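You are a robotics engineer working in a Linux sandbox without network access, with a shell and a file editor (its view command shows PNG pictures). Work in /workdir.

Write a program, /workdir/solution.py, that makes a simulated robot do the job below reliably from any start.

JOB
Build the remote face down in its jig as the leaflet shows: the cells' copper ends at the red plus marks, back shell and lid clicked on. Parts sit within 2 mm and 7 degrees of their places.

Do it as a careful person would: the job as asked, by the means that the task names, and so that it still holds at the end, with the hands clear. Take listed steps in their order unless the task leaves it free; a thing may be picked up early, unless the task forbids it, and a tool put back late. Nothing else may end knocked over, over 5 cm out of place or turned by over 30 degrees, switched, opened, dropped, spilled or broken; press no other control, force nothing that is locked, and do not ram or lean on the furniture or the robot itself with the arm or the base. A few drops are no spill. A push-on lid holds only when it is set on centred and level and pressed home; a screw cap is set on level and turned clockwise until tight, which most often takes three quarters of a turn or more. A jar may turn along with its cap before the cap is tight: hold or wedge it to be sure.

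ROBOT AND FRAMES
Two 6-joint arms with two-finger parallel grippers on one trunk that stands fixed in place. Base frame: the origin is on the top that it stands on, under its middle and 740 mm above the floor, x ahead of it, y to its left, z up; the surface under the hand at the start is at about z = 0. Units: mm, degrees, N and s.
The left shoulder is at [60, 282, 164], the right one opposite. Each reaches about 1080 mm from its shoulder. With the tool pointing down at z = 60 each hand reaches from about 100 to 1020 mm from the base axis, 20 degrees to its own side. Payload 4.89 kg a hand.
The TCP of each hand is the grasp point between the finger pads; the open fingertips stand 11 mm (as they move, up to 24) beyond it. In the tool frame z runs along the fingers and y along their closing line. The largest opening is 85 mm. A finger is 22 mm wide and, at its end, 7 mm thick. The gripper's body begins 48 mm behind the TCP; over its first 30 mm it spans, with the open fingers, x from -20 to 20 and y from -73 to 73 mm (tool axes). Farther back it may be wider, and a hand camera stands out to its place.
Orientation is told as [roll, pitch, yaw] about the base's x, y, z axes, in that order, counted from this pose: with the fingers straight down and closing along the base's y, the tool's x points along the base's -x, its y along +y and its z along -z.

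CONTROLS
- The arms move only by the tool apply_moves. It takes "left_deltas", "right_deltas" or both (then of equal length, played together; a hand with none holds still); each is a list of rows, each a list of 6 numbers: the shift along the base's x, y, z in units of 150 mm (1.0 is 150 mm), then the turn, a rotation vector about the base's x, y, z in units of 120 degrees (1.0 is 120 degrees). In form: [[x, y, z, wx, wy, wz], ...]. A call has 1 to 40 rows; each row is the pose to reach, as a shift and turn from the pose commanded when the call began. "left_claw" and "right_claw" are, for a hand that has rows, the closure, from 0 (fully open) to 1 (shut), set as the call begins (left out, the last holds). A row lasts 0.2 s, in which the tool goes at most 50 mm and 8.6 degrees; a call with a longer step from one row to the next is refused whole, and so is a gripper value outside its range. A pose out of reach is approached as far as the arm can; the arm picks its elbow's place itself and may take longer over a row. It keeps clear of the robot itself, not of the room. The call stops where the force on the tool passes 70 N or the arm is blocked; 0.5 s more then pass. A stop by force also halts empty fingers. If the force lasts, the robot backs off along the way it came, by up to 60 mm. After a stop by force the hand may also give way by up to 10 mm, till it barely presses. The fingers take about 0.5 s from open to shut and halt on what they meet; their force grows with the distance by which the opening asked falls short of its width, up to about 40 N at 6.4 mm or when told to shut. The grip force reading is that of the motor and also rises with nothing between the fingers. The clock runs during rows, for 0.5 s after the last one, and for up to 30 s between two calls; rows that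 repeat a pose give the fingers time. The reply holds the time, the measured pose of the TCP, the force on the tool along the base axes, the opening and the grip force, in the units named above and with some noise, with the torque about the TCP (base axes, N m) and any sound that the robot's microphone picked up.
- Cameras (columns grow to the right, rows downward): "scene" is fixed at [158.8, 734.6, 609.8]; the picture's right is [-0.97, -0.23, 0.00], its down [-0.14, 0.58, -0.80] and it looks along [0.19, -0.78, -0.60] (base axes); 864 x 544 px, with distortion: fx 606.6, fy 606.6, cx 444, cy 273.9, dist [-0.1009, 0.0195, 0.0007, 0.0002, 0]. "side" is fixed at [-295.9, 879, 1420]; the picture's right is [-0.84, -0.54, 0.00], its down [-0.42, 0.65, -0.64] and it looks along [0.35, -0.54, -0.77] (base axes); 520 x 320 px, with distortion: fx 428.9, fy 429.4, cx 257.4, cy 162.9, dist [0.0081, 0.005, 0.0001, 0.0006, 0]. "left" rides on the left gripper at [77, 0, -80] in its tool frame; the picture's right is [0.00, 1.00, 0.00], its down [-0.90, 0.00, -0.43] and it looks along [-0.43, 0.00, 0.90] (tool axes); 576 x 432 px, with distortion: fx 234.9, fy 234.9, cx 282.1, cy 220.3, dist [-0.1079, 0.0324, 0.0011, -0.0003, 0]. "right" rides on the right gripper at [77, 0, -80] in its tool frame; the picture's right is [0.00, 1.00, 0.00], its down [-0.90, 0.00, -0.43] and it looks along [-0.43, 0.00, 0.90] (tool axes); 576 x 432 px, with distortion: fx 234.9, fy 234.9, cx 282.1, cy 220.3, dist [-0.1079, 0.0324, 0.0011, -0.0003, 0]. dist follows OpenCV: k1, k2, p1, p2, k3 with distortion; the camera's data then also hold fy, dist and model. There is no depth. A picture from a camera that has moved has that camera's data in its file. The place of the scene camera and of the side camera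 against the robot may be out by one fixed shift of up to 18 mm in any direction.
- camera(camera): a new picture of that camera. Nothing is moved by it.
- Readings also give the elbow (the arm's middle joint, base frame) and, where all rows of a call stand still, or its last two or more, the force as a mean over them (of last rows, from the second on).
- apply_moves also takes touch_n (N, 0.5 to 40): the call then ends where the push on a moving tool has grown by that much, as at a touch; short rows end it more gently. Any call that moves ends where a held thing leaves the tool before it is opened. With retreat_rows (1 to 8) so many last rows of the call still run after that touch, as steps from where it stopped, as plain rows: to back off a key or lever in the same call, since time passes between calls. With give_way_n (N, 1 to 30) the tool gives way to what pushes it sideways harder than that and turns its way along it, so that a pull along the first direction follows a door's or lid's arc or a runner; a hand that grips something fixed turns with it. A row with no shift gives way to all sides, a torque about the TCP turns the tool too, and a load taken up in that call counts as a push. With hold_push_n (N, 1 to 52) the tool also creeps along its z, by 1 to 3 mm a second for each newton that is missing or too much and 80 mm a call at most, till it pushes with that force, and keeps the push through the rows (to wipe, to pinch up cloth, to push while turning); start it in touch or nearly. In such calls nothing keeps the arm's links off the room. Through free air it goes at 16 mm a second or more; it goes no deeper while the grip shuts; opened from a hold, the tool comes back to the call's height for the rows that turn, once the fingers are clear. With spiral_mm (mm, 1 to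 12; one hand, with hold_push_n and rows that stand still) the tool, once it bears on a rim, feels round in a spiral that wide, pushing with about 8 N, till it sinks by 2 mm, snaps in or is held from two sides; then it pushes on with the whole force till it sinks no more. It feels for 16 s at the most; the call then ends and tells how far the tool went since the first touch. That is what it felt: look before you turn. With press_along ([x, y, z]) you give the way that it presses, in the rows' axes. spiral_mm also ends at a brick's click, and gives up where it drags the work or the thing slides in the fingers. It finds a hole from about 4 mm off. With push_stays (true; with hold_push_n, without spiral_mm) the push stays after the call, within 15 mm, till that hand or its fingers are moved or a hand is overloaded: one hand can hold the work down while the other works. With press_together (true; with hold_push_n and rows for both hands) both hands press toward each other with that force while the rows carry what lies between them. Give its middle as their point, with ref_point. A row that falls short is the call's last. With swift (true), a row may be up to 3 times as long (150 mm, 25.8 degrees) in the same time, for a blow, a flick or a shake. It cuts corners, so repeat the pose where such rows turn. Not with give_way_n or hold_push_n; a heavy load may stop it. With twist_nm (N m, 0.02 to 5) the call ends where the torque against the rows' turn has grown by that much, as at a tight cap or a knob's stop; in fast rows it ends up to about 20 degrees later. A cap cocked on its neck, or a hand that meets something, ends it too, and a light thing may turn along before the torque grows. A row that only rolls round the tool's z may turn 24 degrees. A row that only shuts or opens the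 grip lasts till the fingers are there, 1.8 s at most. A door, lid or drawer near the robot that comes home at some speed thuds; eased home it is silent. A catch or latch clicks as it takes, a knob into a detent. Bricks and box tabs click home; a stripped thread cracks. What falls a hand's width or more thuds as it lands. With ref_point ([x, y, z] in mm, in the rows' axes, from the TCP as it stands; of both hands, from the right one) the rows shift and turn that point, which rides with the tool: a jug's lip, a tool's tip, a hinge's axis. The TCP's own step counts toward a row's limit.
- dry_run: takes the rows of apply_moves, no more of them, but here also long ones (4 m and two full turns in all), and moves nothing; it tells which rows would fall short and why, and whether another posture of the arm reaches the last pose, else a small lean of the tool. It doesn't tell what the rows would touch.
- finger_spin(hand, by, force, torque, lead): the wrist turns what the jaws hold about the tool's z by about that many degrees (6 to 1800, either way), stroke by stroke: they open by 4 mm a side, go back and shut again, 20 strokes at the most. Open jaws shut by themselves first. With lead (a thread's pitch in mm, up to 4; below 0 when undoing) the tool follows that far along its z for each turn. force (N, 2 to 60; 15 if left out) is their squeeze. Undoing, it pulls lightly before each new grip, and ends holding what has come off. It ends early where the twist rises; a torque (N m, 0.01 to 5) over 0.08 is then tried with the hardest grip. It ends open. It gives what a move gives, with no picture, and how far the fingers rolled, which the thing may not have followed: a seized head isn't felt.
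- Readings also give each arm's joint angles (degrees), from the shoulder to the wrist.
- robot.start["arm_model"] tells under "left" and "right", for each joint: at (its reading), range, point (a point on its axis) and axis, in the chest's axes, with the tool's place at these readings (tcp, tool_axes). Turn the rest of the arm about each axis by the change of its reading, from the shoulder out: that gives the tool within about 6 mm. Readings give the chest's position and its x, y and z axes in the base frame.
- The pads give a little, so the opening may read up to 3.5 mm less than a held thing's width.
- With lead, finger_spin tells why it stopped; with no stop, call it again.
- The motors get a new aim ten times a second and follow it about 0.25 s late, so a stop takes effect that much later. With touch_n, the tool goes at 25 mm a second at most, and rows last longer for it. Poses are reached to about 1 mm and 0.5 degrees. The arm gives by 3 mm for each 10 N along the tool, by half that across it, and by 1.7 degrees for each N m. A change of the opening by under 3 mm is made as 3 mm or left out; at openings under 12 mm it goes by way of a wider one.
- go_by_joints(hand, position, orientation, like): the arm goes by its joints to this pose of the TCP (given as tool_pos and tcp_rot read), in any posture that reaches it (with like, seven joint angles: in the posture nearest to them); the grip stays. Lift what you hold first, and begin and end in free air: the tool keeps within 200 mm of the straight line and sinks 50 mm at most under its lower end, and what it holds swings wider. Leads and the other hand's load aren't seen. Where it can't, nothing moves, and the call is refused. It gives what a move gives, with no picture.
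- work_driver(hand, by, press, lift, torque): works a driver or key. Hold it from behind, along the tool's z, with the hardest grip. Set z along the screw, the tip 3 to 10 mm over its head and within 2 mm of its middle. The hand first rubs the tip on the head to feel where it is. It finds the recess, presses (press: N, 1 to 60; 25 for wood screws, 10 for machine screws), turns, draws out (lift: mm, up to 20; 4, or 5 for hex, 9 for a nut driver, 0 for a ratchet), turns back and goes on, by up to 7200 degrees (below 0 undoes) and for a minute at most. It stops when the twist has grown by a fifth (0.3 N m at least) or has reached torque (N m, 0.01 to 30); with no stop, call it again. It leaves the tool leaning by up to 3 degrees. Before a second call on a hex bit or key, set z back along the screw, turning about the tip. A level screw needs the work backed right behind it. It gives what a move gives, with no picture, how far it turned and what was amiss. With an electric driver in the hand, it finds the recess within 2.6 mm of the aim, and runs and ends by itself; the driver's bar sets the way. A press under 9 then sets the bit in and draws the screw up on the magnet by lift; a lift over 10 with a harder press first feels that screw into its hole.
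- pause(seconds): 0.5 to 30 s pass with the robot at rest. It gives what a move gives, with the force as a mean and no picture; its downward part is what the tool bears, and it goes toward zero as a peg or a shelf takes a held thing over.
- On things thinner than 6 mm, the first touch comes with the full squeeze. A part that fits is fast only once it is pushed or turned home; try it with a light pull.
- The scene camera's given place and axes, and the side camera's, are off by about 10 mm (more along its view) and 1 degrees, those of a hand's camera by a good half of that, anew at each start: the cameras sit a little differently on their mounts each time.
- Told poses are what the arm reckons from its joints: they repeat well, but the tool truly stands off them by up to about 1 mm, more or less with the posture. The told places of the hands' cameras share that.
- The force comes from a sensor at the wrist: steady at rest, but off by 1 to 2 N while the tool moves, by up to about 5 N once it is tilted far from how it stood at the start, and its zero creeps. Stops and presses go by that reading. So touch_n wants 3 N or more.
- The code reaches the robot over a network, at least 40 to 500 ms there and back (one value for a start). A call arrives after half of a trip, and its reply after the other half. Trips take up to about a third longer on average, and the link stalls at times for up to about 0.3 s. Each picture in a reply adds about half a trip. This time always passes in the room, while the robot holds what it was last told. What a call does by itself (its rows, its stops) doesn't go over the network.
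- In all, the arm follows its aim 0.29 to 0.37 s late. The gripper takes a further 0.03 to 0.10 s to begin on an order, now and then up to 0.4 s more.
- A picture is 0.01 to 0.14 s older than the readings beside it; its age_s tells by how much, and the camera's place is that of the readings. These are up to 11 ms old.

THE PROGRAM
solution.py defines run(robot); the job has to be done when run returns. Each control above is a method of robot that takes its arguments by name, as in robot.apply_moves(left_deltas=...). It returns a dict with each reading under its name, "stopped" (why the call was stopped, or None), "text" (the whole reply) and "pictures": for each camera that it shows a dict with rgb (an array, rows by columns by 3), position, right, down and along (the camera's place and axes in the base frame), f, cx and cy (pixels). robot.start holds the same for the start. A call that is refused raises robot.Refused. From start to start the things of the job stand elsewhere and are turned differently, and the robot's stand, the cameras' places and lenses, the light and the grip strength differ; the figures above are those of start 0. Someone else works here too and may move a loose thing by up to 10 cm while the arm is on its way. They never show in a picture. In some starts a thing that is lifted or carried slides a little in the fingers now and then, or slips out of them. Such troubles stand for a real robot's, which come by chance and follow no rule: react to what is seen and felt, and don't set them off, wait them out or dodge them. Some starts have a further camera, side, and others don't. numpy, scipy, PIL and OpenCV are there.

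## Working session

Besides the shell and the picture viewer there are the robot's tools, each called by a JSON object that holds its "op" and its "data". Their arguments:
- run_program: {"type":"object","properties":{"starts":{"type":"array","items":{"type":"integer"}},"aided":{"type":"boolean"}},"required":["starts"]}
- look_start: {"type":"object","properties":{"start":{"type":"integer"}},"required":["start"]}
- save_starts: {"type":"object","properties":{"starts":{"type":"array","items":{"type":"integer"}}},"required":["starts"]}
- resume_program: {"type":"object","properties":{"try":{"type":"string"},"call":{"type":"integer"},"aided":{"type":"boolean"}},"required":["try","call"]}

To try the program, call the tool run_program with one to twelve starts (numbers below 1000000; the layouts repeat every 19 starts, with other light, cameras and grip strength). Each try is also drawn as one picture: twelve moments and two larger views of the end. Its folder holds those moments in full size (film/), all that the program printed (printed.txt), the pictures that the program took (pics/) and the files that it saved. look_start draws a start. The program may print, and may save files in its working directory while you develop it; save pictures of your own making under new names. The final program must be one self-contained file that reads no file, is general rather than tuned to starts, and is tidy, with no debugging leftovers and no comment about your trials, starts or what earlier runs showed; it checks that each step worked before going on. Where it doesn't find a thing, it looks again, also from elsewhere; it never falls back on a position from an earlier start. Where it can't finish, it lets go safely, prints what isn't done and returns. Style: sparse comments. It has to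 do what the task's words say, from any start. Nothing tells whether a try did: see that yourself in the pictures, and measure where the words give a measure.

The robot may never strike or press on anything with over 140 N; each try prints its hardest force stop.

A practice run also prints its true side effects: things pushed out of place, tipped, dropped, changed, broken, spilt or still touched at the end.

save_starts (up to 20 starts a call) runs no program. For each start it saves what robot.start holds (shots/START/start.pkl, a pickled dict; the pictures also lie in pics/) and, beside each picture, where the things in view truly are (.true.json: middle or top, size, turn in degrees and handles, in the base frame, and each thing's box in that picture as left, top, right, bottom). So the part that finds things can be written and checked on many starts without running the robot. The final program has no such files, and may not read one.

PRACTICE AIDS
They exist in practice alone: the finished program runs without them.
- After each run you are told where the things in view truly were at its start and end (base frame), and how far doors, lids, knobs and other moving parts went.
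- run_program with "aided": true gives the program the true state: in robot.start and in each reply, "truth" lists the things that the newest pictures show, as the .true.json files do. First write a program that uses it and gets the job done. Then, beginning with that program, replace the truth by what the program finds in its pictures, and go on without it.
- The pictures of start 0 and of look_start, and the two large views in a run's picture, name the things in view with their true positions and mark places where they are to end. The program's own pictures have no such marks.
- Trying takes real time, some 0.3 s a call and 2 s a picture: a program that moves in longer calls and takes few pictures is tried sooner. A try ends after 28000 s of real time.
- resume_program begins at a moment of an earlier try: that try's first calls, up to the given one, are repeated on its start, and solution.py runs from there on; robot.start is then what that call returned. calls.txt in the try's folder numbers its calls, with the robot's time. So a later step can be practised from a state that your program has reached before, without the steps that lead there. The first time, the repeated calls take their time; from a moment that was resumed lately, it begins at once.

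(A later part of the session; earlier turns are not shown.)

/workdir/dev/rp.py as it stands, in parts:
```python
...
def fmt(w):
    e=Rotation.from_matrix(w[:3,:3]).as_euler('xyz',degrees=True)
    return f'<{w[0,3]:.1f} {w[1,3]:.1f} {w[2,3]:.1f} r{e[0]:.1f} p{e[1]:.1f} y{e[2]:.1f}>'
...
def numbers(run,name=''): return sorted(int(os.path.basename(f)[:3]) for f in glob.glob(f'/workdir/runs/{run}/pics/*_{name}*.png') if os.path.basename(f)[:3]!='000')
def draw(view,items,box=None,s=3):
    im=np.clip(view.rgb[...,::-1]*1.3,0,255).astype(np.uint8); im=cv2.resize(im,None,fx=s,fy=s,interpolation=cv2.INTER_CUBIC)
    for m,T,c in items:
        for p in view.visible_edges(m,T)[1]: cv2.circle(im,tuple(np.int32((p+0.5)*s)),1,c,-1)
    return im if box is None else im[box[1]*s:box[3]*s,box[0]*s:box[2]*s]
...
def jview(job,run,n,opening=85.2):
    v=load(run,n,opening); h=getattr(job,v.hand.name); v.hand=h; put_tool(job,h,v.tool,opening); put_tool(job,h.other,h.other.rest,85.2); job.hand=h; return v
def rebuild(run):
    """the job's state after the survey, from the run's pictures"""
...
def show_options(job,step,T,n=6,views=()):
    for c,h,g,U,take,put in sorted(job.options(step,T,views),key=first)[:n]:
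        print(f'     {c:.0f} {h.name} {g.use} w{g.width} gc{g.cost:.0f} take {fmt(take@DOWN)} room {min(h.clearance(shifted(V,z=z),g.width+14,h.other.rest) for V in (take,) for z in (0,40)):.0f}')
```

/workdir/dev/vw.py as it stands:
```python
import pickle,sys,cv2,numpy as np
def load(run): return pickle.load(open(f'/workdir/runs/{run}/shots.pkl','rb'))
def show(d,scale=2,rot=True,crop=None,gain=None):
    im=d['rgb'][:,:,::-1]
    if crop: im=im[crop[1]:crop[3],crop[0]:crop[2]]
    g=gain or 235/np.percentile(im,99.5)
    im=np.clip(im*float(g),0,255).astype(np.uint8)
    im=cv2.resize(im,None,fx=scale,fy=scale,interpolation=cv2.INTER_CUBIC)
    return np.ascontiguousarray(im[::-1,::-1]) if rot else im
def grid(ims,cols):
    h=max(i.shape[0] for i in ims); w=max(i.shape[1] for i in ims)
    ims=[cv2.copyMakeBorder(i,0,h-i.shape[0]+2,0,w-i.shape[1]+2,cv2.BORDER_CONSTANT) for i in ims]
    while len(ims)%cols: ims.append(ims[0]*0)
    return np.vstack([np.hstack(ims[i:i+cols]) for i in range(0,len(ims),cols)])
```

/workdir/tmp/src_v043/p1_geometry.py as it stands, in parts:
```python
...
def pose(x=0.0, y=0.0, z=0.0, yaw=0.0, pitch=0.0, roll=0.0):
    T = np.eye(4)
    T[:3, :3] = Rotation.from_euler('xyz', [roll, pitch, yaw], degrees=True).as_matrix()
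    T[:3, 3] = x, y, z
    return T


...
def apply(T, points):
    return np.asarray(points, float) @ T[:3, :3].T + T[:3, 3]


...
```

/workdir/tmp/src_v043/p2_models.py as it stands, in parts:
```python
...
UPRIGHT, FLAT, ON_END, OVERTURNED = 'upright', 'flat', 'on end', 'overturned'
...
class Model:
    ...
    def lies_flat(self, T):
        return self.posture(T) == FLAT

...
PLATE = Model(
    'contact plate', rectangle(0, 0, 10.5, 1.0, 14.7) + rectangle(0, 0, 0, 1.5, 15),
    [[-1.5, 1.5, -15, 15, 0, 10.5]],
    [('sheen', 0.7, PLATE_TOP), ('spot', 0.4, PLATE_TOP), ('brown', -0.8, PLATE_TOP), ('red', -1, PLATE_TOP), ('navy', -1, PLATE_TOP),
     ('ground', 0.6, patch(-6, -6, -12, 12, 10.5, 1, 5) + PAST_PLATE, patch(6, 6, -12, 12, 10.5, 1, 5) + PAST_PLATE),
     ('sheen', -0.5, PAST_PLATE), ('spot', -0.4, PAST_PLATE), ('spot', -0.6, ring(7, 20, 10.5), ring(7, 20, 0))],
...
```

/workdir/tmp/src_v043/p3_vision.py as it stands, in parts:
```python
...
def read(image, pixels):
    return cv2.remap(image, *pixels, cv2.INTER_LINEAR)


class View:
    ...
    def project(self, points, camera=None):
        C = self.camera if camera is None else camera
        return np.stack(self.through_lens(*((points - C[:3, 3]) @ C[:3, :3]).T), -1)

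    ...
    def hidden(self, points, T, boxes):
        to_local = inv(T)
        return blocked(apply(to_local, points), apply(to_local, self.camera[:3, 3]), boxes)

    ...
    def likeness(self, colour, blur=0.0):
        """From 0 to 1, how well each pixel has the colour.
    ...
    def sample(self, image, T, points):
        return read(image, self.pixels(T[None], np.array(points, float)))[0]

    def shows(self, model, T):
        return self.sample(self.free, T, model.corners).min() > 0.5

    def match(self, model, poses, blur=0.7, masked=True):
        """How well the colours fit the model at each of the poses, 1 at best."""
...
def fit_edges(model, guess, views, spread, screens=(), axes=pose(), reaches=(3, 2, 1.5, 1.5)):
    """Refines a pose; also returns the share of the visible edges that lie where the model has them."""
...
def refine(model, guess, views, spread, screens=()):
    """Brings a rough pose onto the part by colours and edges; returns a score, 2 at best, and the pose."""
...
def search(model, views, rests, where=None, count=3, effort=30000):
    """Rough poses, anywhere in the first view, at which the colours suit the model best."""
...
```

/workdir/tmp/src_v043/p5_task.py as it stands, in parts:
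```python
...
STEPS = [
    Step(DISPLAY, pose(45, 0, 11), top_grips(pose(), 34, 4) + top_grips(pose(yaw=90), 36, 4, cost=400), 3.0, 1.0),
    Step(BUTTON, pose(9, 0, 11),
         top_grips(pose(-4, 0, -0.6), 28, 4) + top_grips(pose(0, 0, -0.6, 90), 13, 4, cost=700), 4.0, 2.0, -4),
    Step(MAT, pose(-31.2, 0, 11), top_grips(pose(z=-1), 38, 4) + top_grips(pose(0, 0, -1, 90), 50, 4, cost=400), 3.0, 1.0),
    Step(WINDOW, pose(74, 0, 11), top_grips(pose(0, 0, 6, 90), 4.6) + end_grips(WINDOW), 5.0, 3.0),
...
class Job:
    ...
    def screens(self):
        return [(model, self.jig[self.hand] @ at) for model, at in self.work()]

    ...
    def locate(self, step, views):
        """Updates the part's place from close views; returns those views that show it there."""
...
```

```bash
cd /workdir; cat > dev/z3.py <<'E'
exec(open('/workdir/dev/rp.py').read())
run='043_start7618'; _n=note; note=lambda *a:None; job=rebuild(run); note=_n; job.placed=STEPS[:6]; st=STEPS[6]
for s in job.placed: job.places.pop(s,None)
job.disturbed=True
job.find=lambda *a: print('FIND')
job.places[st]=pose(255,-111,4.6,38)
vs=[]; ims=[]; views={}
for n,o in ((251,85.2),(254,19),(257,19),(264,85.2),(336,85.2),(562,85.2),(565,19),(679,85.2),(682,19)):
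    if o>80: vs=[]
    T=job.places[st]
    v=views[n]=jview(job,run,n,o); vs=job.locate(st,vs+[v]); T=job.places.setdefault(st,T); job.misses=[]; print(n,fmt(T),apply(T,PLATE.middle)); show_options(job,st,T,1,vs)
    c=v.project(np.array([[259,-107,5.]]))[0].astype(int)
    ims.append(draw(v,[(PLATE,T,(0,255,255))],(c[0]-40,c[1]-40,c[0]+40,c[1]+40),4))
ims.append(ims[0]*0)
cv2.imwrite('tmp/m2.png',np.vstack([np.hstack(ims[i:i+5]) for i in (0,5)]))
best=[]
for yaw in (38,218):
  for pitch in (75,90,105):
    for roll in (-10,0,10):
        T=pose(259,-107,5,yaw)@pose(roll=roll)@pose(pitch=pitch)@pose(*-PLATE.middle)
        best.append(refine(PLATE,T,[views[n] for n in (251,254,257,679,682,264)],[2,2,2,5,5,5],job.screens()))
s,T=max(best,key=first); print(s,fmt(T),apply(T,PLATE.middle),T[2,:3]); print(T.round(3).tolist())
for n,v in views.items():
    print(n,'colour',v.match(PLATE,T[None]),'edges',fit_edges(PLATE,T,[v],[1,1,1,1,1,1])[1],[(c,w,round(float(v.sample(v.likeness(c,0.7),T,p[0]).mean()),2)) for c,w,p in PLATE.probes[FLAT]], v.sample(v.colours,T,[PLATE.middle])[0])
E
python dev/z3.py
```

```text
   seen 0.92 <258.5 -109.6 7.1 r-0.4 p2.3 y41.1>
   part <259.7 -109.8 6.3 r-7.0 p0.1 y36.7> 1
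251 <259.7 -109.8 6.3 r-7.0 p0.1 y36.7> [ 259.32 -109.3    11.53]
     153 left put w3 gc0 take <257.6 -107.0 35.0 r-0.1 p-7.0 y-53.3> room 60
   seen 0.78 <256.5 -110.1 12.1 r-11.4 p6.2 y36.5>
FIND
254 <259.7 -109.8 6.3 r-7.0 p0.1 y36.7> [ 259.32 -109.3    11.53]
     153 left put w3 gc0 take <257.6 -107.0 35.0 r-0.1 p-7.0 y-53.3> room 60
   seen 0.79 <257.9 -108.9 7.8 r-11.0 p8.1 y36.2>
FIND
257 <259.7 -109.8 6.3 r-7.0 p0.1 y36.7> [ 259.32 -109.3    11.53]
     153 left put w3 gc0 take <257.6 -107.0 35.0 r-0.1 p-7.0 y-53.3> room 60
   seen 0.95 <262.3 -103.8 8.1 r30.2 p-2.6 y39.3>
   part <263.5 -106.4 6.3 r7.0 p0.1 y45.2> 1
264 <263.5 -106.4 6.3 r7.0 p0.1 y45.2> [ 263.96 -106.82   11.5 ]
     144 left put w3 gc0 take <266.0 -108.8 35.0 r-0.1 p7.0 y-44.8> room 79
   seen 1.02 <254.2 -114.9 3.3 r-23.9 p0.3 y31.5>
   part <253.7 -116.1 6.0 r-24.0 p-0.0 y31.8> 1
336 <253.7 -116.1 6.0 r-24.0 p-0.0 y31.8> [ 252.59 -114.31   10.81]
     292 right put w3 gc0 take <247.5 -106.1 32.4 r0.0 p-24.0 y-58.2> room 28
   seen 0.85 <257.9 -114.4 5.9 r-18.7 p0.1 y43.3>
   part <256.2 -111.4 -0.0 r-0.0 p-0.1 y46.3> 1
562 <256.2 -111.4 -0.0 r-0.0 p-0.1 y46.3> [ 256.19 -111.4     5.24]
     223 right put w3 gc0 take <256.2 -111.4 28.9 r0.1 p-0.0 y-43.7> room 64
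   seen 0.70 <226.1 -189.9 3.7 r-28.0 p-2.4 y4.8>
FIND
565 <256.2 -111.4 -0.0 r-0.0 p-0.1 y46.3> [ 256.19 -111.4     5.24]
     223 right put w3 gc0 take <256.2 -111.4 28.9 r0.1 p-0.0 y-43.7> room 64
   seen 0.85 <257.9 -107.6 -1.7 r5.9 p83.1 y49.1>
   part <242.8 -113.9 26.9 r163.0 p89.9 y-153.6> 1
679 <242.8 -113.9 26.9 r163.0 p89.9 y-153.6> [ 246.62 -110.27   26.92]
     353 left hand over w30.0 gc0 take <255.2 -102.2 49.3 r-0.0 p-0.1 y-136.7> room 84
   seen 0.70 <261.5 -114.9 -1.5 r33.2 p85.2 y81.9>
FIND
682 <242.8 -113.9 26.9 r163.0 p89.9 y-153.6> [ 246.62 -110.27   26.92]
     353 left hand over w30.0 gc0 take <255.2 -102.2 49.3 r-0.0 p-0.1 y-136.7> room 84
1.3560113 <263.1 -103.5 7.3 r-155.3 p64.3 y70.8> [ 259.64 -106.85    5.19] [-0.9  -0.18 -0.39]
[[0.143, 0.734, -0.664, 263.127], [0.41, -0.654, -0.635, -103.519], [-0.901, -0.181, -0.395, 7.262], [0.0, 0.0, 0.0, 1.0]]
251 colour [0.61] edges 0.9143601159947947 [('neutral', 1, 0.89), ('neutral', -1, 0.18), ('ground', -0.5, 0.08), ('bright pink', -1, 0.0), ('ground', 0.5, 0.51)] [ 0.11  0.18 -0.17]
254 colour [0.44] edges 0.9411484133318505 [('neutral', 1, 0.86), ('neutral', -1, 0.38), ('ground', -0.5, 0.09), ('bright pink', -1, 0.0), ('ground', 0.5, 0.4)] [ 0.13  0.19 -0.28]
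257 colour [0.56] edges 0.9625860833052116 [('neutral', 1, 0.91), ('neutral', -1, 0.24), ('ground', -0.5, 0.06), ('bright pink', -1, 0.0), ('ground', 0.5, 0.45)] [ 0.11  0.18 -0.1 ]
264 colour [0.56] edges 0.5391756760303226 [('neutral', 1, 0.97), ('neutral', -1, 0.39), ('ground', -0.5, 0.0), ('bright pink', -1, 0.0), ('ground', 0.5, 0.54)] [0.17 0.2  0.33]
336 colour [0.53] edges 0.8600462868661418 [('neutral', 1, 0.84), ('neutral', -1, 0.33), ('ground', -0.5, 0.07), ('bright pink', -1, 0.0), ('ground', 0.5, 0.62)] [0.29 0.08 0.14]
562 colour [0.53] edges 0.6287935338714433 [('neutral', 1, 0.88), ('neutral', -1, 0.36), ('ground', -0.5, 0.02), ('bright pink', -1, 0.0), ('ground', 0.5, 0.57)] [0.27 0.1  0.21]
565 colour [0.59] edges 0.6949983622148396 [('neutral', 1, 0.92), ('neutral', -1, 0.32), ('ground', -0.5, 0.03), ('bright pink', -1, 0.0), ('ground', 0.5, 0.53)] [ 0.11  0.22 -0.5 ]
679 colour [0.61] edges 0.878152251219867 [('neutral', 1, 0.82), ('neutral', -1, 0.18), ('ground', -0.5, 0.07), ('bright pink', -1, 0.0), ('ground', 0.5, 0.62)] [ 0.13  0.21 -0.31]
682 colour [0.57] edges 0.6133795733901422 [('neutral', 1, 0.94), ('neutral', -1, 0.25), ('ground', -0.5, 0.01), ('bright pink', -1, 0.0), ('ground', 0.5, 0.44)] [ 0.17  0.15 -0.12]
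```

View /workdir/tmp/m2.png

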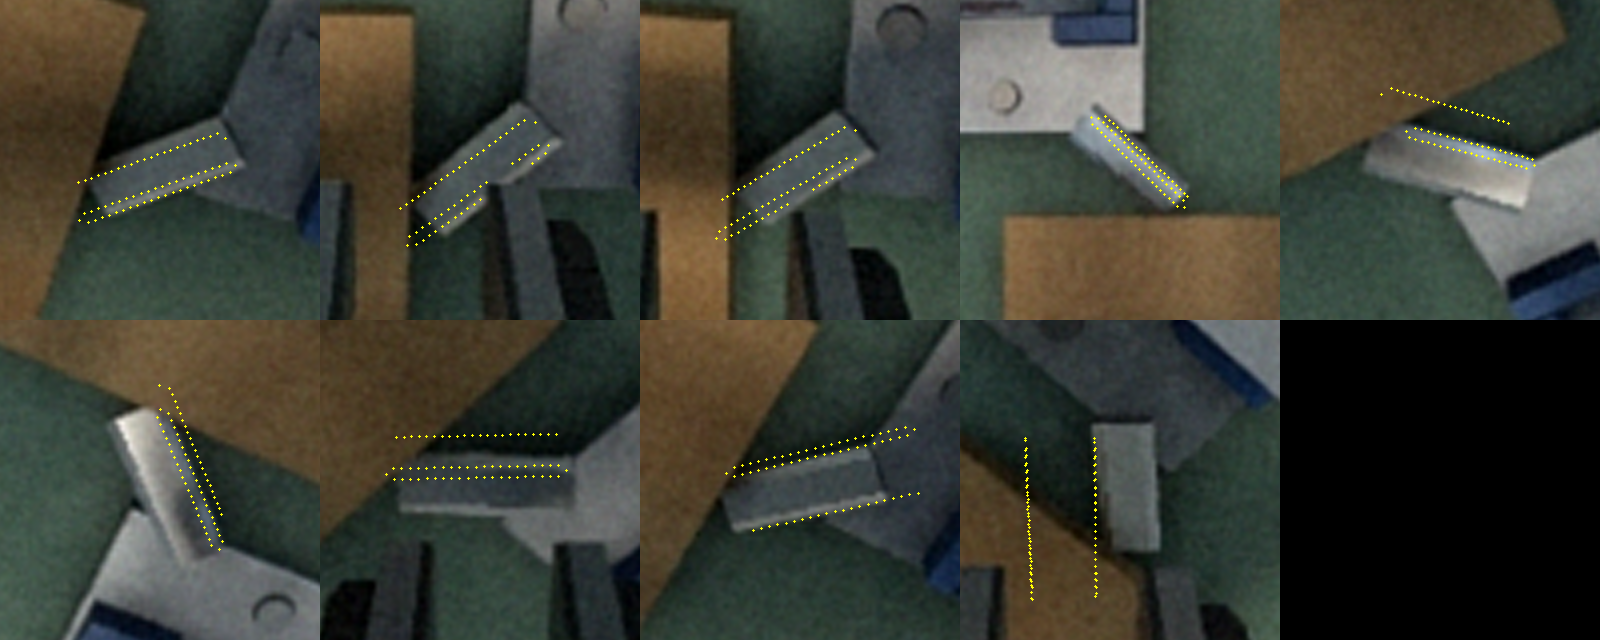

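```bash
cd /workdir; ls dev; cat dev/aid.py; echo ------; cat dev/xb.py; echo ------; cat dev/xc.py 2>/dev/null; cat dev/sum.sh build.sh dev/final.py; nproc; free -g
```

```text
XL.pkl
aid.py
ba.py
back.pkl
bench.py
chk.py
dv.py
e1.py
e2.py
e3.py
e4.py
e5.py
final.py
geo0.py
jig.pkl
jig2.pkl
ld.py
lg.sh
lib0.py
ls.py
m_back.py
m_jig.py
mkb.py
mock.py
mon.sh
mt.py
res.py
rp.py
rs.sh
sh.py
st.py
sub.py
sum.sh
sv.py
t1.py
t10.py
t11.py
t12.py
t13.py
t14.py
t15.py
t16.py
t17.py
t18.py
t19.py
t2.py
t20.py
t21.py
t22.py
t23.py
t24.py
t25.py
t26.py
t27.py
t28.py
t29.py
t3.py
t30.py
t31.py
t32.py
t33.py
t34.py
t35.py
t36.py
t37.py
t38.py
t39.py
t4.py
t40.py
t41.py
t42.py
t43.py
t44.py
t45.py
t46.py
t46b.py
t47.py
t48.py
t49.py
t5.py
t6.py
t7.py
t8.py
t9.py
tr.sh
unused.py
vw.py
x1.py
x2.py
x3.py
x4.py
x5.py
x6.py
x7.py
x8.py
x9.py
xa.py
xb.py
y1.py
y2.py
y3.py
y4.py
y5.py
y6.py
z1.py
z2.py
z3.py


# ======== DEV ========
import pickle, traceback, time, warnings
warnings.simplefilter('ignore')
np.set_printoptions(precision=2, suppress=True, linewidth=170)
LOG = open('log.txt', 'a', buffering=1)
def fmt(w):
    if isinstance(w, np.ndarray) and w.shape == (4, 4):
        e = Rotation.from_matrix(w[:3, :3]).as_euler('xyz', degrees=True)
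        return f'<{w[0,3]:.1f} {w[1,3]:.1f} {w[2,3]:.1f} r{e[0]:.1f} p{e[1]:.1f} y{e[2]:.1f}>'
    if isinstance(w, (float, np.floating)): return f'{w:.2f}'
    return str(w)
T0 = time.time(); JOB = [None]
def note(*w):
    print(f'[{NOW[0]}]', *map(fmt, w), *([f'(wall {time.time() - T0:.0f}s, robot {JOB[0].link.readings["time"]:.0f}s)'] if w[0] == '==' else []), file=LOG)
    if w[0] == '==': JOB[0].dump()
    if w[0] in ('TROUBLE', 'GAVE UP') and not isinstance(w[1], Stuck): traceback.print_exc(file=LOG); print('BUG', w[1])
NOW = [0]; TIMES = open('times.txt', 'a', buffering=1)
_call = Link.call
def call(self, control, **a):
    t = time.time(); t0 = self.readings['time']
    try: r = _call(self, control, **a)
    finally: NOW[0] += 1
    print(NOW[0], control, 'touch_n' in a, round(self.readings['time'] - t0, 1), round(time.time() - t, 1), file=TIMES)
    if r.get('stopped') and 'as much as was asked' not in r['stopped']: note('STOP', r['stopped'][:150])
    for k in r:
        if not k.startswith("stops so far") and k not in self.robot.start and k not in ('stopped', 'text', 'pictures', 'truth') and control == 'apply_moves' and not any(w in k for w in ('allow a turn', 'mean force', 'stopped in')): note('KEY', k, r[k])
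    for l in r.get('text', '').splitlines():
        if l.split(':')[0] not in r and not l.startswith('stopped') and control == 'apply_moves' or 'click' in l or 'thud' in l: note('TEXT', l[:300])
    if control == 'dry_run' and 'every row' not in r['text']: note('DRY', r['text'][:200])
    return r
Link.call = call
_view = View.__init__
def view_init(s, picture, hand): _view(s, picture, hand); s.picture = picture
View.__init__ = view_init
TRUE = {'display': 'display', 'key mat': 'key mat', 'power button': 'orange power button', 'red window': 'red window', 'circuit board': 'circuit board',
        'back shell': 'back shell', 'contact plate': 'contact plate', 'cell': 'small black cell', 'battery lid': 'battery lid'}
class Logged(Job):
    def __init__(s, robot):
        super().__init__(robot); s.shots = []; s.states = []; JOB[0] = s
    def state(s):
        return dict(call=NOW[0], placed=len(s.placed), hand=s.hand and s.hand.name, mounts={h.name: h.mount.tolist() for h in (s.left, s.right)}, jig={h.name: T.tolist() for h, T in s.jig.items()},
                    room=[float(s.room.left), float(s.room.right), float(s.room.front), s.room.leaflet.tolist()], places={STEPS.index(k): T.tolist() for k, T in s.places.items()})
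    def dump(s):
        s.states.append(s.state())
        pickle.dump(s.states, open('states.pkl', 'wb'))
    def look(s, tag):
        v = s.hand.look(); tr = s.link.readings.get('truth', [])
        s.shots.append(dict(picture=v.picture, name=s.hand.name, tool=v.tool, opening=v.opening, tag=tag, truth=tr, call=NOW[0], step=len(s.placed),
                            load=s.hand.load and s.hand.load[1], places={STEPS.index(k): T for k, T in s.places.items()}))
        if tag not in ('low', 'calib', 'marks', 'over', 'lifted') and len(s.placed) < 10 and tr:
            m = STEPS[len(s.placed)].model; c = [t for t in tr if t['name'] == TRUE[m.name]]
            t = min(c, key=lambda t: norm(np.array(t['centre']) - v.tool[:3, 3])) if c else None
            note('  true', tag, *((t['centre'], t['yaw'], t['tilt']) if t else ()))
        return v
def run(robot):
    job = Logged(robot)
    try:
        if 'RESUME' in globals():
            R = RESUME; NOW[0] = R['call']
            for h in (job.left, job.right): h.mount = np.array(R['mounts'][h.name]); job.jig[h] = np.array(R['jig'][h.name])
            job.hand = getattr(job, R['hand']); job.placed = STEPS[:R['placed']]
            job.room.left, job.room.right, job.room.front = R['room'][:3]; job.room.leaflet = np.array(R['room'][3]); job.room.leaflet_boxes = LEAFLET.boxes
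            job.places = {STEPS[k]: np.array(T) for k, T in R['places'].items()}
            globals().get('experiment', lambda j: j.build())(job)
        else: globals().get('experiment', lambda j: j.run())(job)
        note('==', 'end')
    except Exception: traceback.print_exc(file=LOG); print('CRASH')
    pickle.dump(dict(shots=job.shots, mounts={h.name: h.mount for h in (job.left, job.right)}, jig={h.name: T for h, T in job.jig.items()}, state=job.state()), open('shots.pkl', 'wb'))
------

# practice only: let parts fall on the work, to exercise the recovery
PATIENCE = 330
_put = Job.put; DROPS = set(); RNG = [None]; PLAN = [None]
SETS = [{0, 1, 2, 3, 4, 5, 6}, {3, 4, 7, 8, 9}, {1, 3, 5, 6}, {0, 2, 7, 8, 9}]
def put(self, step):
    hand = self.hand; k = len(self.placed); rng = RNG[0]
    if k in PLAN[0] and k not in DROPS:
        DROPS.add(k)
        def tool(jig, height): return jig @ shifted(step.seat, 0, 0, height) @ inv(hand.load[1])
        goal = tool(self.jig[hand], max(step.entry, self.obstruction(tool(pose(), 0), hand.grip.width)) + 7)
        poses = hand.route(goal)
        fine = [U for A, B in zip([hand.tool] + poses, poses) for U in hand.between(A, B, 3)]
        path = np.array([T[:3, 3] for T in fine]); left = norm(path[:, :2] - path[-1, :2])
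        want = rng.uniform(3, 28); i = int(abs(left - want).argmin())
        near = int(norm(np.array([T[:3, 3] for T in poses]) - path[i]).argmin())
        hand.follow(poses[:max(0, near)] + hand.between(poses[near - 1] if near else hand.tool, fine[i]))
        lean = twist(np.r_[rng.uniform(-3, 3, 2), 0, rng.normal(size=2) * (5 if hand.grip.width < 6 else 1.0), rng.normal() * 4])
        T = hand.tool; hand.play(hand.between(T, pose(*T[:3, 3]) @ lean @ pose(*-T[:3, 3]) @ T))
        note('DROP', inv(self.jig[hand] @ step.seat) @ hand.tool @ hand.load[1], 'left', left[i])
        hand.play([hand.tool] * 2, hand.grip.width + 5)
        hand.play([shifted(hand.tool, z=6)] * 2, hand.grip.width + 5)
        raise Stuck('the held thing left the tool (practice)')
    return _put(self, step)
Job.put = put
def experiment(job):
    RNG[0] = np.random.default_rng(int(abs(job.left.tool[0, 3]) * 1000 + abs(job.right.tool[1, 3]) * 77))
    PLAN[0] = SETS[RNG[0].integers(4)]; note('plan', PLAN[0])
    last = max(PLAN[0]); build = job.assemble
    def assemble(step):
        if STEPS.index(step) > last: raise Stuck("practice over")
        build(step)
    job.assemble = assemble
    job.run()
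------
#!/bin/bash
for r in /workdir/runs/$1_*; do echo "## $(basename $r)"; grep "TROUBLE\|] == \|turning\|Traceback\|GAVE\|dragged\|offered\|leant\|held push" $r/log.txt | sed 's/(wall.*//; s/stopped in row//; s/; the commanded.*//; s/TROUBLE/!/; s/== //; s/turning.*/turning/; s/dragged.*/dragged/; s/offered.*/offered/' | cut -c1-90 | head -${N:-45} | tr '\n' '|'; echo; done
#!/bin/bash
# usage: build.sh [dev file]
cd /workdir; cat src/p[1-5]_*.py $1 > solution.py; python -m py_compile solution.py
"""writes the final solution.py from src"""
import glob,re
s=''.join(open(f).read() for f in sorted(glob.glob('/workdir/src/p[1-5]_*.py')))
def once(a,b):
    global s
    assert s.count(a)==1,a
    s=s.replace(a,b)
once("def note(*words):\n    pass\n\n\n","")
once("    def look(self, tag):\n        return self.hand.look()\n\n","")
once("                self.look('trouble')\n","")
once("for step in STEPS[len(self.placed):]:\n            note","for step in STEPS:\n            note")
s=re.sub(r"(?m)^ *note\(.*\n","",s)
s=re.sub(r"self\.look\('\w+'\)","self.hand.look()",s)
assert 'note' not in re.sub(r'""".*?"""','',s,flags=re.S) and 'self.look(' not in s
open('/workdir/solution.py','w').write(s)
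compile(s,'solution.py','exec'); print(len(s.splitlines()),'lines, longest',max(map(len,s.splitlines())))
2
               total        used        free      shared  buff/cache   available
Mem:               3           0           3           0           0           3
Swap:              0           0           0
```

```bash
cd /workdir; cat > dev/z4.py <<'E'
"""false scores of each model on the other waiting parts"""
exec(open('/workdir/dev/rp.py').read())
_n=note; note=lambda *a:None
import collections
best=collections.defaultdict(float)
for run in sys.argv[1:]:
    job=rebuild(run); ns=numbers(run)
    sel=[ns[k] for k in (5,6,14,15,16)]+[ns[18],ns[23],ns[28]]
    for n in sel:
        v=jview(job,run,n)
        for st in (STEPS[1],STEPS[3],STEPS[6],STEPS[0],STEPS[2],STEPS[7],STEPS[9]):
            m=st.model
            for o,T in job.places.items():
                if o.model is m or STEPS.index(o)<STEPS.index(st) or not v.shows(o.model,T): continue
                for U in search(m,[v],m.rests+m.perches,lambda p:v.hidden(p,T,o.model.bounds),1,8000):
                    s,U=refine(m,U,[v],[2,2,3,2,2,3]); s-=m.doubt*(1+1.5*m.lies_flat(U))
                    if v.hidden(apply(U,m.middle)[None],T,o.model.bounds)[0]: best[m.name,o.model.name]=max(best[m.name,o.model.name],s)
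for k,s in sorted(best.items()): print(k,round(s,2))
E
(OMP_NUM_THREADS=1 timeout 900 python dev/z4.py 043_start7609 043_start7618 043_start7600 043_start7602 043_start7604 043_start7613 > tmp/z4.txt 2>&1 &) ; N=80 dev/sum.sh 037 | cut -c1-900
```

```text
## 037_start1900
[54] display |[70] ! the held thing left the tool (practice)|[82] ! something is in the way of the fingers|[95] ! the fingers did not get it|[108] ! the fingers did not get it|[121] dragged|[128] power button |[153] key mat |[169] ! the held thing left the tool (practice)|[182] ! the fingers did not get it|[209] red window |[233] circuit board |[258] back shell |[286] contact plate |[310] cell |[331] ! the held thing left the tool (practice)|[364] cell |[381] ! the held thing left the tool (practice)|[408] battery lid |[425] ! the held thing left the tool (practice)|[456] end |
## 037_start1901
[54] display |[69] ! the fingers did not get it|[90] ! the held thing left the tool (practice)|[120] power button |[136] ! the held thing left the tool (practice)|[163] key mat |[179] ! the held thing left the tool (practice)|[206] red window |[222] ! the held thing left the tool (practice)|[239]   true offered|[244] offered|[266] circuit board |[282] ! the held thing left the tool (practice)|[309] back shell |[325] ! the held thing left the tool (practice)|[362] contact plate |[384] ! the held thing left the tool (practice)|[752] ! it is nowhere to be seen|[753] GAVE UP contact plate: it is nowhere to be seen|[755] end |
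## 037_start1902
[54] display |[78] power button |[94] ! the held thing left the tool (practice)|[107] ! the fingers did not get it|[120] dragged|[127] key mat |[153] ! it does not sit in its place|[166] dragged|[173] red window |[194] ! the held thing left the tool (practice)|[225] circuit board |[249] back shell |[265] ! the held thing left the tool (practice)|[303] contact plate |[319] ! the held thing left the tool (practice)|[336]   true offered|[341] offered|[361] cell |[362] GAVE UP practice over|[364] end |
## 037_start1904
[54] display |[78] power button |[103] key mat |[127] red window |[143] ! the held thing left the tool (practice)|[173] circuit board |[189] ! the held thing left the tool (practice)|[202] dragged|[209] back shell |[238] contact plate |[262] cell |[279] ! the held thing left the tool (practice)|[490] ! it does not stay in one place|[893] ! it does not stay in one place|[894] GAVE UP cell: it does not stay in one place|[896] end |
## 037_start1905
[54] display |[71] ! the held thing left the tool (practice)|[99] power button |[115] ! the held thing left the tool (practice)|[136] turning|[164] key mat |[177] !  10 (right hand): the held thing left the tool|[204] red window |[222] ! the held thing left the tool (practice)|[249] circuit board |[265] ! the held thing left the tool (practice)|[292] back shell |[308] ! the held thing left the tool (practice)|[342] contact plate |[358] ! the held thing left the tool (practice)|[367] cell |[368] GAVE UP practice over|[370] end |
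## 037_start1906
[54] display |[70] ! the held thing left the tool (practice)|[85] ! something is in the way of the fingers|[99] ! the fingers did not get it|[112] dragged|[119] power button |[141] ! the held thing left the tool (practice)|[155] ! something is in the way of the fingers|[167] ! something is in the way of the fingers|[180] dragged|[207] key mat |[223] ! the held thing left the tool (practice)|[250] red window |[266] ! the held thing left the tool (practice)|[303] circuit board |[319] ! the held thing left the tool (practice)|[346] back shell |[362] ! the held thing left the tool (practice)|[395] contact plate |[411] ! the held thing left the tool (practice)|[420] ! it does not sit in its place|[598] ! it does not stay in one place|[615] ! something is in the way of the fingers|[616] GAVE UP contact plate: something is in the way of the fingers|[618] end |
## 037_start1907
[54] display |[78] power button |[95] ! the held thing left the tool (practice)|[108] ! the fingers did not get it|[121] dragged|[128] key mat |[152] red window |[168] ! the held thing left the tool (practice)|[178] ! something is in the way of the fingers|[188] ! something is in the way of the fingers|[204] dragged|[216] ! something is in the way of the fingers|[242] dragged|[259]   true offered|[264] offered|[284] circuit board |[308] back shell |[324] ! the held thing left the tool (practice)|[337] dragged|[350] ! the fingers did not get it|[363] dragged|[405] contact plate |[421] ! the held thing left the tool (practice)|[444] dragged|[461]   true offered|[466] offered|[486] cell |[487] GAVE UP practice over|[489] end |
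## 037_start1911
[54] display |[78] power button |[104] key mat |[128] red window |[144] ! the held thing left the tool (practice)|[309] ! it is nowhere to be seen|[433] ! the fingers did not get it|[434] GAVE UP red window: the fingers did not get it|[436] end |
```

```bash
cd /workdir; for r in 1901 1904 1906 1911; do echo "#### $r"; awk '/DROP/{buf=""} {buf=buf"\n"$0} END{print buf}' runs/037_start$r/log.txt | cut -c1-130 | head -32; done; cat dev/ld.py
```

```text
#### 1901

[382] DROP <28.0 14.9 18.1 r2.5 p-3.8 y3.0> left 25.97
[384] TROUBLE the held thing left the tool (practice)
[385]   true trouble [274.0, -6.0, 23.0] 18.00 90
[388] chose left 3 0.00 put
[391]   true aside [274.0, -6.0, 23.0] 18.00 90
[391] seen 0.69 <481.7 -69.9 1.6 r-168.7 p84.9 y-163.6>
[397] spot contact plate 0.68 <295.6 23.1 39.1 r13.7 p83.6 y101.4>
[412] spot contact plate 0.51 <296.1 47.3 -0.3 r-152.3 p88.6 y-63.4>
[428] spot contact plate 0.34 <331.4 -146.0 5.3 r24.1 p0.1 y174.9>
[459] DRY right hand would fall short: row 4 (row 4: the arm would meet the robot's body; short by 20.0 mm and 0.0 degrees; no cle
[465] spot contact plate 0.91 <311.5 -300.3 3.8 r-2.0 p-9.6 y79.8>
[497] DRY left hand would fall short: row 4 (row 4: the arm would meet the robot's body; short by 16.0 mm and 0.0 degrees; no clea
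[506] spot contact plate 1.08 <178.4 326.0 4.9 r-26.1 p-3.3 y23.5>
[506] at <166.5 331.1 0.0 r-0.0 p0.0 y9.9> 2
[508] DRY right hand would fall short: row 11, 12, 13 (row 11: the arm would meet the robot's body; short by 5.0 mm and 0.0 degree
[510] DRY right hand would fall short: row 12 (row 12: the arm would meet the robot's body; short by 16.0 mm and 0.0 degrees; anot
[511] DRY right hand would fall short: row 12 (row 12: the arm would meet the robot's body; short by 16.0 mm and 0.0 degrees; anot
[512] chose right 3 600.00 put
[515]   true aside
[515] seen 0.79 <178.5 562.4 1.8 r31.5 p88.5 y122.5>
[522] spot contact plate 0.36 <27.2 505.0 3.6 r71.0 p87.9 y165.2>
[537] spot contact plate 0.56 <296.1 47.8 1.1 r161.7 p84.9 y-110.3>
[553] spot contact plate 0.47 <25.4 -39.8 -1.6 r-24.4 p84.7 y98.7>
[584] DRY right hand would fall short: row 4 (row 4: the arm would meet the robot's body; short by 17.0 mm and 0.0 degrees; no cle
[590] spot contact plate 0.93 <44.3 -337.5 5.6 r-30.7 p1.5 y65.9>
[622] DRY left hand would fall short: row 4 (row 4: the arm would meet the robot's body; short by 14.0 mm and 0.0 degrees; no clea
[631] spot contact plate 1.22 <178.8 323.7 5.5 r-26.7 p-4.7 y25.8>
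[631] at <166.1 330.2 0.0 r-0.0 p-0.0 y16.1> 2
[633] chose right 3 0.00 put
[636]   true aside
[636] seen 0.72 <162.2 561.9 2.3 r-3.2 p87.4 y86.6>
#### 1904

[277] DROP <8.0 23.1 18.2 r0.7 p0.6 y-2.6> left 24.54
[279] TROUBLE the held thing left the tool (practice)
[280]   true trouble [311.0, -8.0, 10.0] -92.00 10
[283] chose right 0.00 0.00 drag
[286]   true aside [311.0, -8.0, 10.0] -92.00 10
[286] seen 1.31 <310.9 -5.3 5.9 r2.4 p3.3 y-93.5>
[286] part <310.7 -5.6 5.1 r-0.0 p0.0 y-92.7> 1
[287] chose right 0.00 0.00 drag
[289]   true hover [311.0, -8.0, 10.0] -92.00 10
[289] seen 0.74 <317.0 0.1 -0.7 r3.0 p-2.1 y-93.2>
[295] spot cell 1.25 <312.3 -15.0 0.4 r-2.5 p7.0 y-91.7>
[295] at <312.3 -8.4 10.0 r-1.5 p0.8 y-91.5> 1
[296] chose right 0.00 0.00 drag
[299]   true aside [311.0, -8.0, 10.0] -92.00 10
[299] seen 1.13 <313.5 -11.9 20.9 r-6.4 p1.5 y-87.9>
[299] part <310.7 -5.5 5.2 r-0.0 p0.1 y-92.4> 1
[300] chose right 0.00 0.00 drag
[302]   true hover [311.0, -8.0, 10.0] -92.00 10
[302] seen 0.51 <170.6 120.2 10.0 r2.1 p3.4 y-6.0>
[308] spot cell 0.95 <312.2 -15.5 -1.6 r-2.3 p6.1 y-91.6>
[323] spot cell 1.33 <312.3 -11.0 15.4 r1.4 p-1.6 y-91.6>
[323] at <312.0 -8.1 10.7 r-1.1 p-0.9 y-91.5> 1
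[324] chose right 0.00 0.00 drag
[327]   true aside [311.0, -8.0, 10.0] -92.00 10
[327] seen 1.39 <315.1 -14.1 28.2 r-4.0 p-1.9 y-89.2>
[327] part <310.3 -5.6 5.1 r-0.0 p0.0 y-92.7> 1
[328] chose right 0.00 0.00 drag
[330]   true hover [311.0, -8.0, 10.0] -92.00 10
[330] seen 0.28 <187.4 190.6 5.1 r0.0 p0.0 y-102.9>
[336] spot cell 0.76 <312.2 -10.3 6.3 r-0.2 p-0.2 y-91.9>
[351] spot cell 0.98 <308.9 -36.6 3.6 r1.2 p0.6 y85.5>
#### 1906

[409] DROP <1.4 13.6 13.8 r10.0 p-4.8 y1.8> left 8.18
[411] TROUBLE the held thing left the tool (practice)
[412]   true trouble [263.0, 25.0, 13.0] 177.00 94
[417] press 8 False -5.08 [ 0.4 -0.9  2.7]
[420]   true pressed [263.0, 24.0, 13.0] 180.00 93
[420] pressed [-0.67  0.37  0.08  0.05 -0.06 -0.12] 0.48
[420] TROUBLE it does not sit in its place
[421]   true trouble [263.0, 24.0, 13.0] 180.00 93
[438] spot contact plate 0.65 <35.6 -41.0 3.8 r-22.1 p2.8 y88.7>
[454] spot contact plate 0.73 <247.6 40.5 -7.3 r119.1 p83.0 y118.1>
[493] spot contact plate 1.21 <339.3 563.7 1.9 r-15.8 p84.1 y72.1>
[493] at <340.3 564.3 1.5 r34.7 p90.0 y124.9> 0
[494] chose left 30.00 0 hand over
[498]   true aside
[498] seen 0.65 <328.6 566.1 -0.4 r22.8 p-11.3 y88.0>
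[505] spot contact plate 0.84 <622.7 564.1 3.0 r-8.7 p89.9 y81.5>
[520] spot contact plate 0.75 <219.5 559.2 4.9 r-30.2 p-3.9 y49.0>
[536] spot contact plate 0.64 <432.8 -452.2 6.8 r29.4 p-5.6 y27.2>
[567] DRY right hand would fall short: row 4 (row 4: the arm would meet the robot's body; short by 10.0 mm and 0.0 degrees; no cle
[576] spot contact plate 1.01 <244.6 -191.0 6.4 r22.7 p4.5 y67.4>
[576] at <244.2 -195.0 0.0 r0.1 p0.1 y82.4> 3
[577] chose right 3 0.00 put
[580]   true aside [263.0, 24.0, 13.0] 180.00 93
[580] seen 1.05 <242.2 -198.5 2.6 r-0.7 p-6.1 y82.2>
[580] part <242.8 -200.5 6.8 r-5.6 p-19.9 y82.0> 1
[582] chose left 3 0.00 put
[585]   true aside [263.0, 24.0, 13.0] 180.00 93
[585] seen 1.29 <241.2 -201.6 9.3 r-3.3 p-19.8 y81.9>
[585] part <240.1 -202.4 11.1 r-0.0 p-20.2 y82.3> 1
[586] chose left 3 0.00 put
[588]   true hover [263.0, 24.0, 13.0] 180.00 93
#### 1911

[142] DROP <-12.6 -11.5 23.9 r2.7 p1.0 y-20.3> left 18.51
[144] TROUBLE the held thing left the tool (practice)
[145]   true trouble [268.0, -51.0, 18.0] -130.00 90
[148] chose left 4.60 0.00 put
[151]   true aside [268.0, -51.0, 18.0] -130.00 90
[151] seen 0.78 <268.1 -51.6 14.1 r4.9 p-4.4 y-113.1>
[157] spot red window 0.99 <266.1 -55.5 16.2 r59.2 p-87.7 y-167.8>
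[172] spot red window 0.64 <275.9 -48.3 5.9 r83.7 p3.6 y-18.5>
[188] spot red window 1.21 <270.6 -46.1 17.4 r3.4 p80.4 y-104.9>
[188] at <270.3 -46.3 18.4 r92.5 p-90.0 y-21.6> 1
[189] chose right 22.00 0 hand over
[192]   true aside [268.0, -51.0, 18.0] -130.00 90
[192] seen 1.07 <269.4 -45.2 20.2 r22.5 p-86.1 y48.3>
[192] part <266.0 -56.3 17.0 r-166.0 p89.9 y-95.4> 1
[193] chose right 22.00 0 hand over
[195]   true hover [268.0, -51.0, 18.0] -130.00 90
[195] seen 0.64 <266.6 -56.1 15.9 r26.5 p86.0 y99.7>
[201] spot red window 0.76 <276.2 -26.5 13.9 r92.1 p6.1 y-90.1>
[216] spot red window 0.18 <256.8 -51.9 12.9 r88.4 p-2.8 y135.4>
[232] spot red window 0.92 <270.5 -44.2 17.6 r-5.2 p79.4 y-113.8>
[263] DRY left hand would fall short: row 4 (row 4: the arm would meet the robot's body; short by 5.0 mm and 0.0 degrees; no clear
[272] spot red window 0.83 <277.3 -24.8 10.5 r88.9 p5.8 y-88.4>
[309] spot red window 0.69 <270.5 -29.1 -0.8 r0.7 p-6.5 y-89.5>
[309] TROUBLE it is nowhere to be seen
[310]   true trouble [268.0, -51.0, 18.0] -130.00 90
[327] spot red window 0.82 <254.5 -56.5 12.3 r94.3 p-6.8 y172.8>
[343] spot red window 0.62 <277.4 -46.8 11.3 r84.6 p7.8 y-14.5>
[374] DRY left hand would fall short: row 4 (row 4: the arm would meet the robot's body; short by 7.0 mm and 0.0 degrees; no clear
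[383] spot red window 0.97 <270.6 -45.6 13.7 r109.0 p87.9 y0.8>
[420] spot red window 1.25 <269.8 -58.0 22.0 r68.4 p84.3 y140.0>
[420] at <266.6 -57.4 18.0 r2.6 p-89.9 y-111.0> 3
"""ld.py RUN steps: held views with the assumed load"""
from dv import *
ims=[]
for run in sys.argv[2:]:
    V,D=loadrun(run)
    for v in V:
        if v.s['load'] is not None and v.step in eval(sys.argv[1]+','):
            M=MODELS[v.step]; T=v.tool@v.s['load']
            ims.append(overlay(v,[(M,T)],None,300,f"{v.s['call']} {v.tag}",edges=False)); ims.append(overlay(v,[(M,T)],None,300,''))
cv2.imwrite('../tmp/a.png',grid(ims[:24],4))
```

```bash
cd /workdir; cat tmp/z4.txt; cat dev/dv.py; ls -la runs/0[2-4]*/shots.pkl | awk '{print $5,$9}' | tr '\n' ' '
```

```text
"""offline helpers on top of src"""
import sys,pickle,os
sys.path.insert(0,'/workdir/dev')
for f in ('p1_geometry','p2_models','p3_vision','p4_motion'):
    exec(compile(open(f'/workdir/src/{f}.py').read(),f,'exec'))
from vw import grid
np.set_printoptions(precision=2,suppress=True,linewidth=170)
class FakeHand:
    def __init__(s,name,mount=None): s.name=name; s.mount=NOMINAL_MOUNT.copy() if mount is None else mount
def oldview(s,hands):
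    h=hands[s['cam']]; r=s['read']; ro,pi,ya=r[s['cam']+'_tcp_rot']
    h.tool=pose(*r[s['cam']+'_tool_pos'],ya,pi,ro)@DOWN; h.opening=r[s['cam']+'_gripper_width']
    v=View(s,h); v.tag=s['tag']; return v
def overlay(v,items,half=None,size=420,label='',centre=None,edges=True):
    m,T=items[0]; c=v.project(apply(T,m.middle if centre is None else centre))
    if half is None: half=int(np.abs(v.project(apply(T,m.corners))-c).max()*1.15+8)
    k=size/(2*half); M=np.array([[k,0,size/2-k*c[0]],[0,k,size*.4-k*c[1]]])
    im=cv2.warpAffine(v.rgb[:,:,::-1],M,(size,int(size*.8)),flags=cv2.INTER_CUBIC)
    im=np.clip(im*235/max(np.percentile(im,99.5),40),0,255).astype(np.uint8).copy()
    for m,T in items if edges else ():
        if not len(m.edges): continue
        f=v.find_edges(m,T,1.5)
        for q,w in zip(v.project(apply(T,f[0])),f[3]):
            x,y=np.round(q*k+M[:,2]).astype(int); cv2.circle(im,(x,y),1,(0,255,255) if w>.3 else (255,0,255),-1)
    im=np.ascontiguousarray(im[::-1,::-1]); cv2.putText(im,label,(3,14),0,0.45,(255,255,255),2);cv2.putText(im,label,(3,14),0,0.45,(0,0,0),1)
    return im
def desc(T):
    e=Rotation.from_matrix(T[:3,:3]).as_euler('xyz',degrees=True); return f'{T[0,3]:.2f} {T[1,3]:.2f} {T[2,3]:.2f} r{e[0]:.1f} p{e[1]:.1f} y{e[2]:.1f}'
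def loadrun(run):
    D=pickle.load(open(f'/workdir/runs/{run}/shots.pkl','rb')); H={n:FakeHand(n,m) for n,m in D['mounts'].items()}; V=[]
    for s in D['shots']:
        h=H[s['name']]; h.tool=s['tool']; h.opening=s['opening']; v=View(s['picture'],h); v.tag=s['tag']; v.s=s; v.step=s['step']; V.append(v)
    room=Room([np.array([60,420.]),np.array([60,-420.])]); K={}
    if 'state' in D:
        r=D['state']['room']; room.left,room.right,room.front=r[:3]; room.leaflet=np.array(r[3]); room.leaflet_boxes=LEAFLET.boxes
    else:
        for s in D['shots'][::-1]:
            for t in s.get('truth',[]): K[t['name']]=t
        j=K['front shell']['centre']; room.right,room.front,room.leaflet=j[1]-610,j[0]+472,pose(*K['leaflet']['centre'][:2],0,K['leaflet']['yaw'])
        room.left=j[1]+600; room.leaflet_boxes=LEAFLET.boxes
    for h in H.values(): h.room=room
    return V,D
TRUE={'display':DISPLAY,'orange power button':BUTTON,'key mat':MAT,'red window':WINDOW,'circuit board':BOARD,'back shell':BACK,'contact plate':PLATE,'small black cell':CELL,'battery lid':LID}
def truth(v,name): return [t for t in v.s.get('truth',[]) if name in t['name']]

MODELS=[DISPLAY,BUTTON,MAT,WINDOW,BOARD,BACK,PLATE,CELL,CELL,LID]; NAME={m:n for n,m in TRUE.items()}
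19482420 runs/022_start38/shots.pkl 17981261 runs/022_start40/shots.pkl 6743207 runs/022_start49/shots.pkl 25449446 runs/022_start50/shots.pkl 24701367 runs/022_start51/shots.pkl 25449446 runs/022_start53/shots.pkl 750157 runs/024_start69/shots.pkl 750157 runs/025_start69/shots.pkl 752135 runs/028_start105/shots.pkl 4494501 runs/030_start105/shots.pkl 749341 runs/034_start1903/shots.pkl 55304721 runs/035_start1908/shots.pkl 61283704 runs/035_start1909/shots.pkl 115087225 runs/035_start1910/shots.pkl 53810102 runs/035_start1911/shots.pkl 81463357 runs/035_start1912/shots.pkl 55304940 runs/035_start1913/shots.pkl 59041378 runs/035_start1914/shots.pkl 53062648 runs/035_start1915/shots.pkl 8247065 runs/036_start1910/shots.pkl 77180034 runs/037_start1900/shots.pkl 152066029 runs/037_start1901/shots.pkl 60688495 runs/037_start1902/shots.pkl 197024181 runs/037_start1904/shots.pkl 62188501 runs/037_start1905/shots.pkl 115382125 runs/037_start1906/shots.pkl 83177487 runs/037_start1907/shots.pkl 96642869 runs/037_start1911/shots.pkl 52315289 runs/038_start1916/shots.pkl 56052288 runs/038_start1917/shots.pkl 53062658 runs/038_start1918/shots.pkl 53062655 runs/038_start1919/shots.pkl 59789105 runs/038_start1922/shots.pkl 53062761 runs/038_start1929/shots.pkl 56799312 runs/038_start1931/shots.pkl 54557475 runs/038_start1933/shots.pkl 3739753 runs/041_start5716/shots.pkl 54699817 runs/042_start5710/shots.pkl 41215576 runs/042_start5711/shots.pkl 56948144 runs/042_start5713/shots.pkl 50954080 runs/042_start5715/shots.pkl 62934406 runs/042_start5716/shots.pkl 62942700 runs/042_start5718/shots.pkl 
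```

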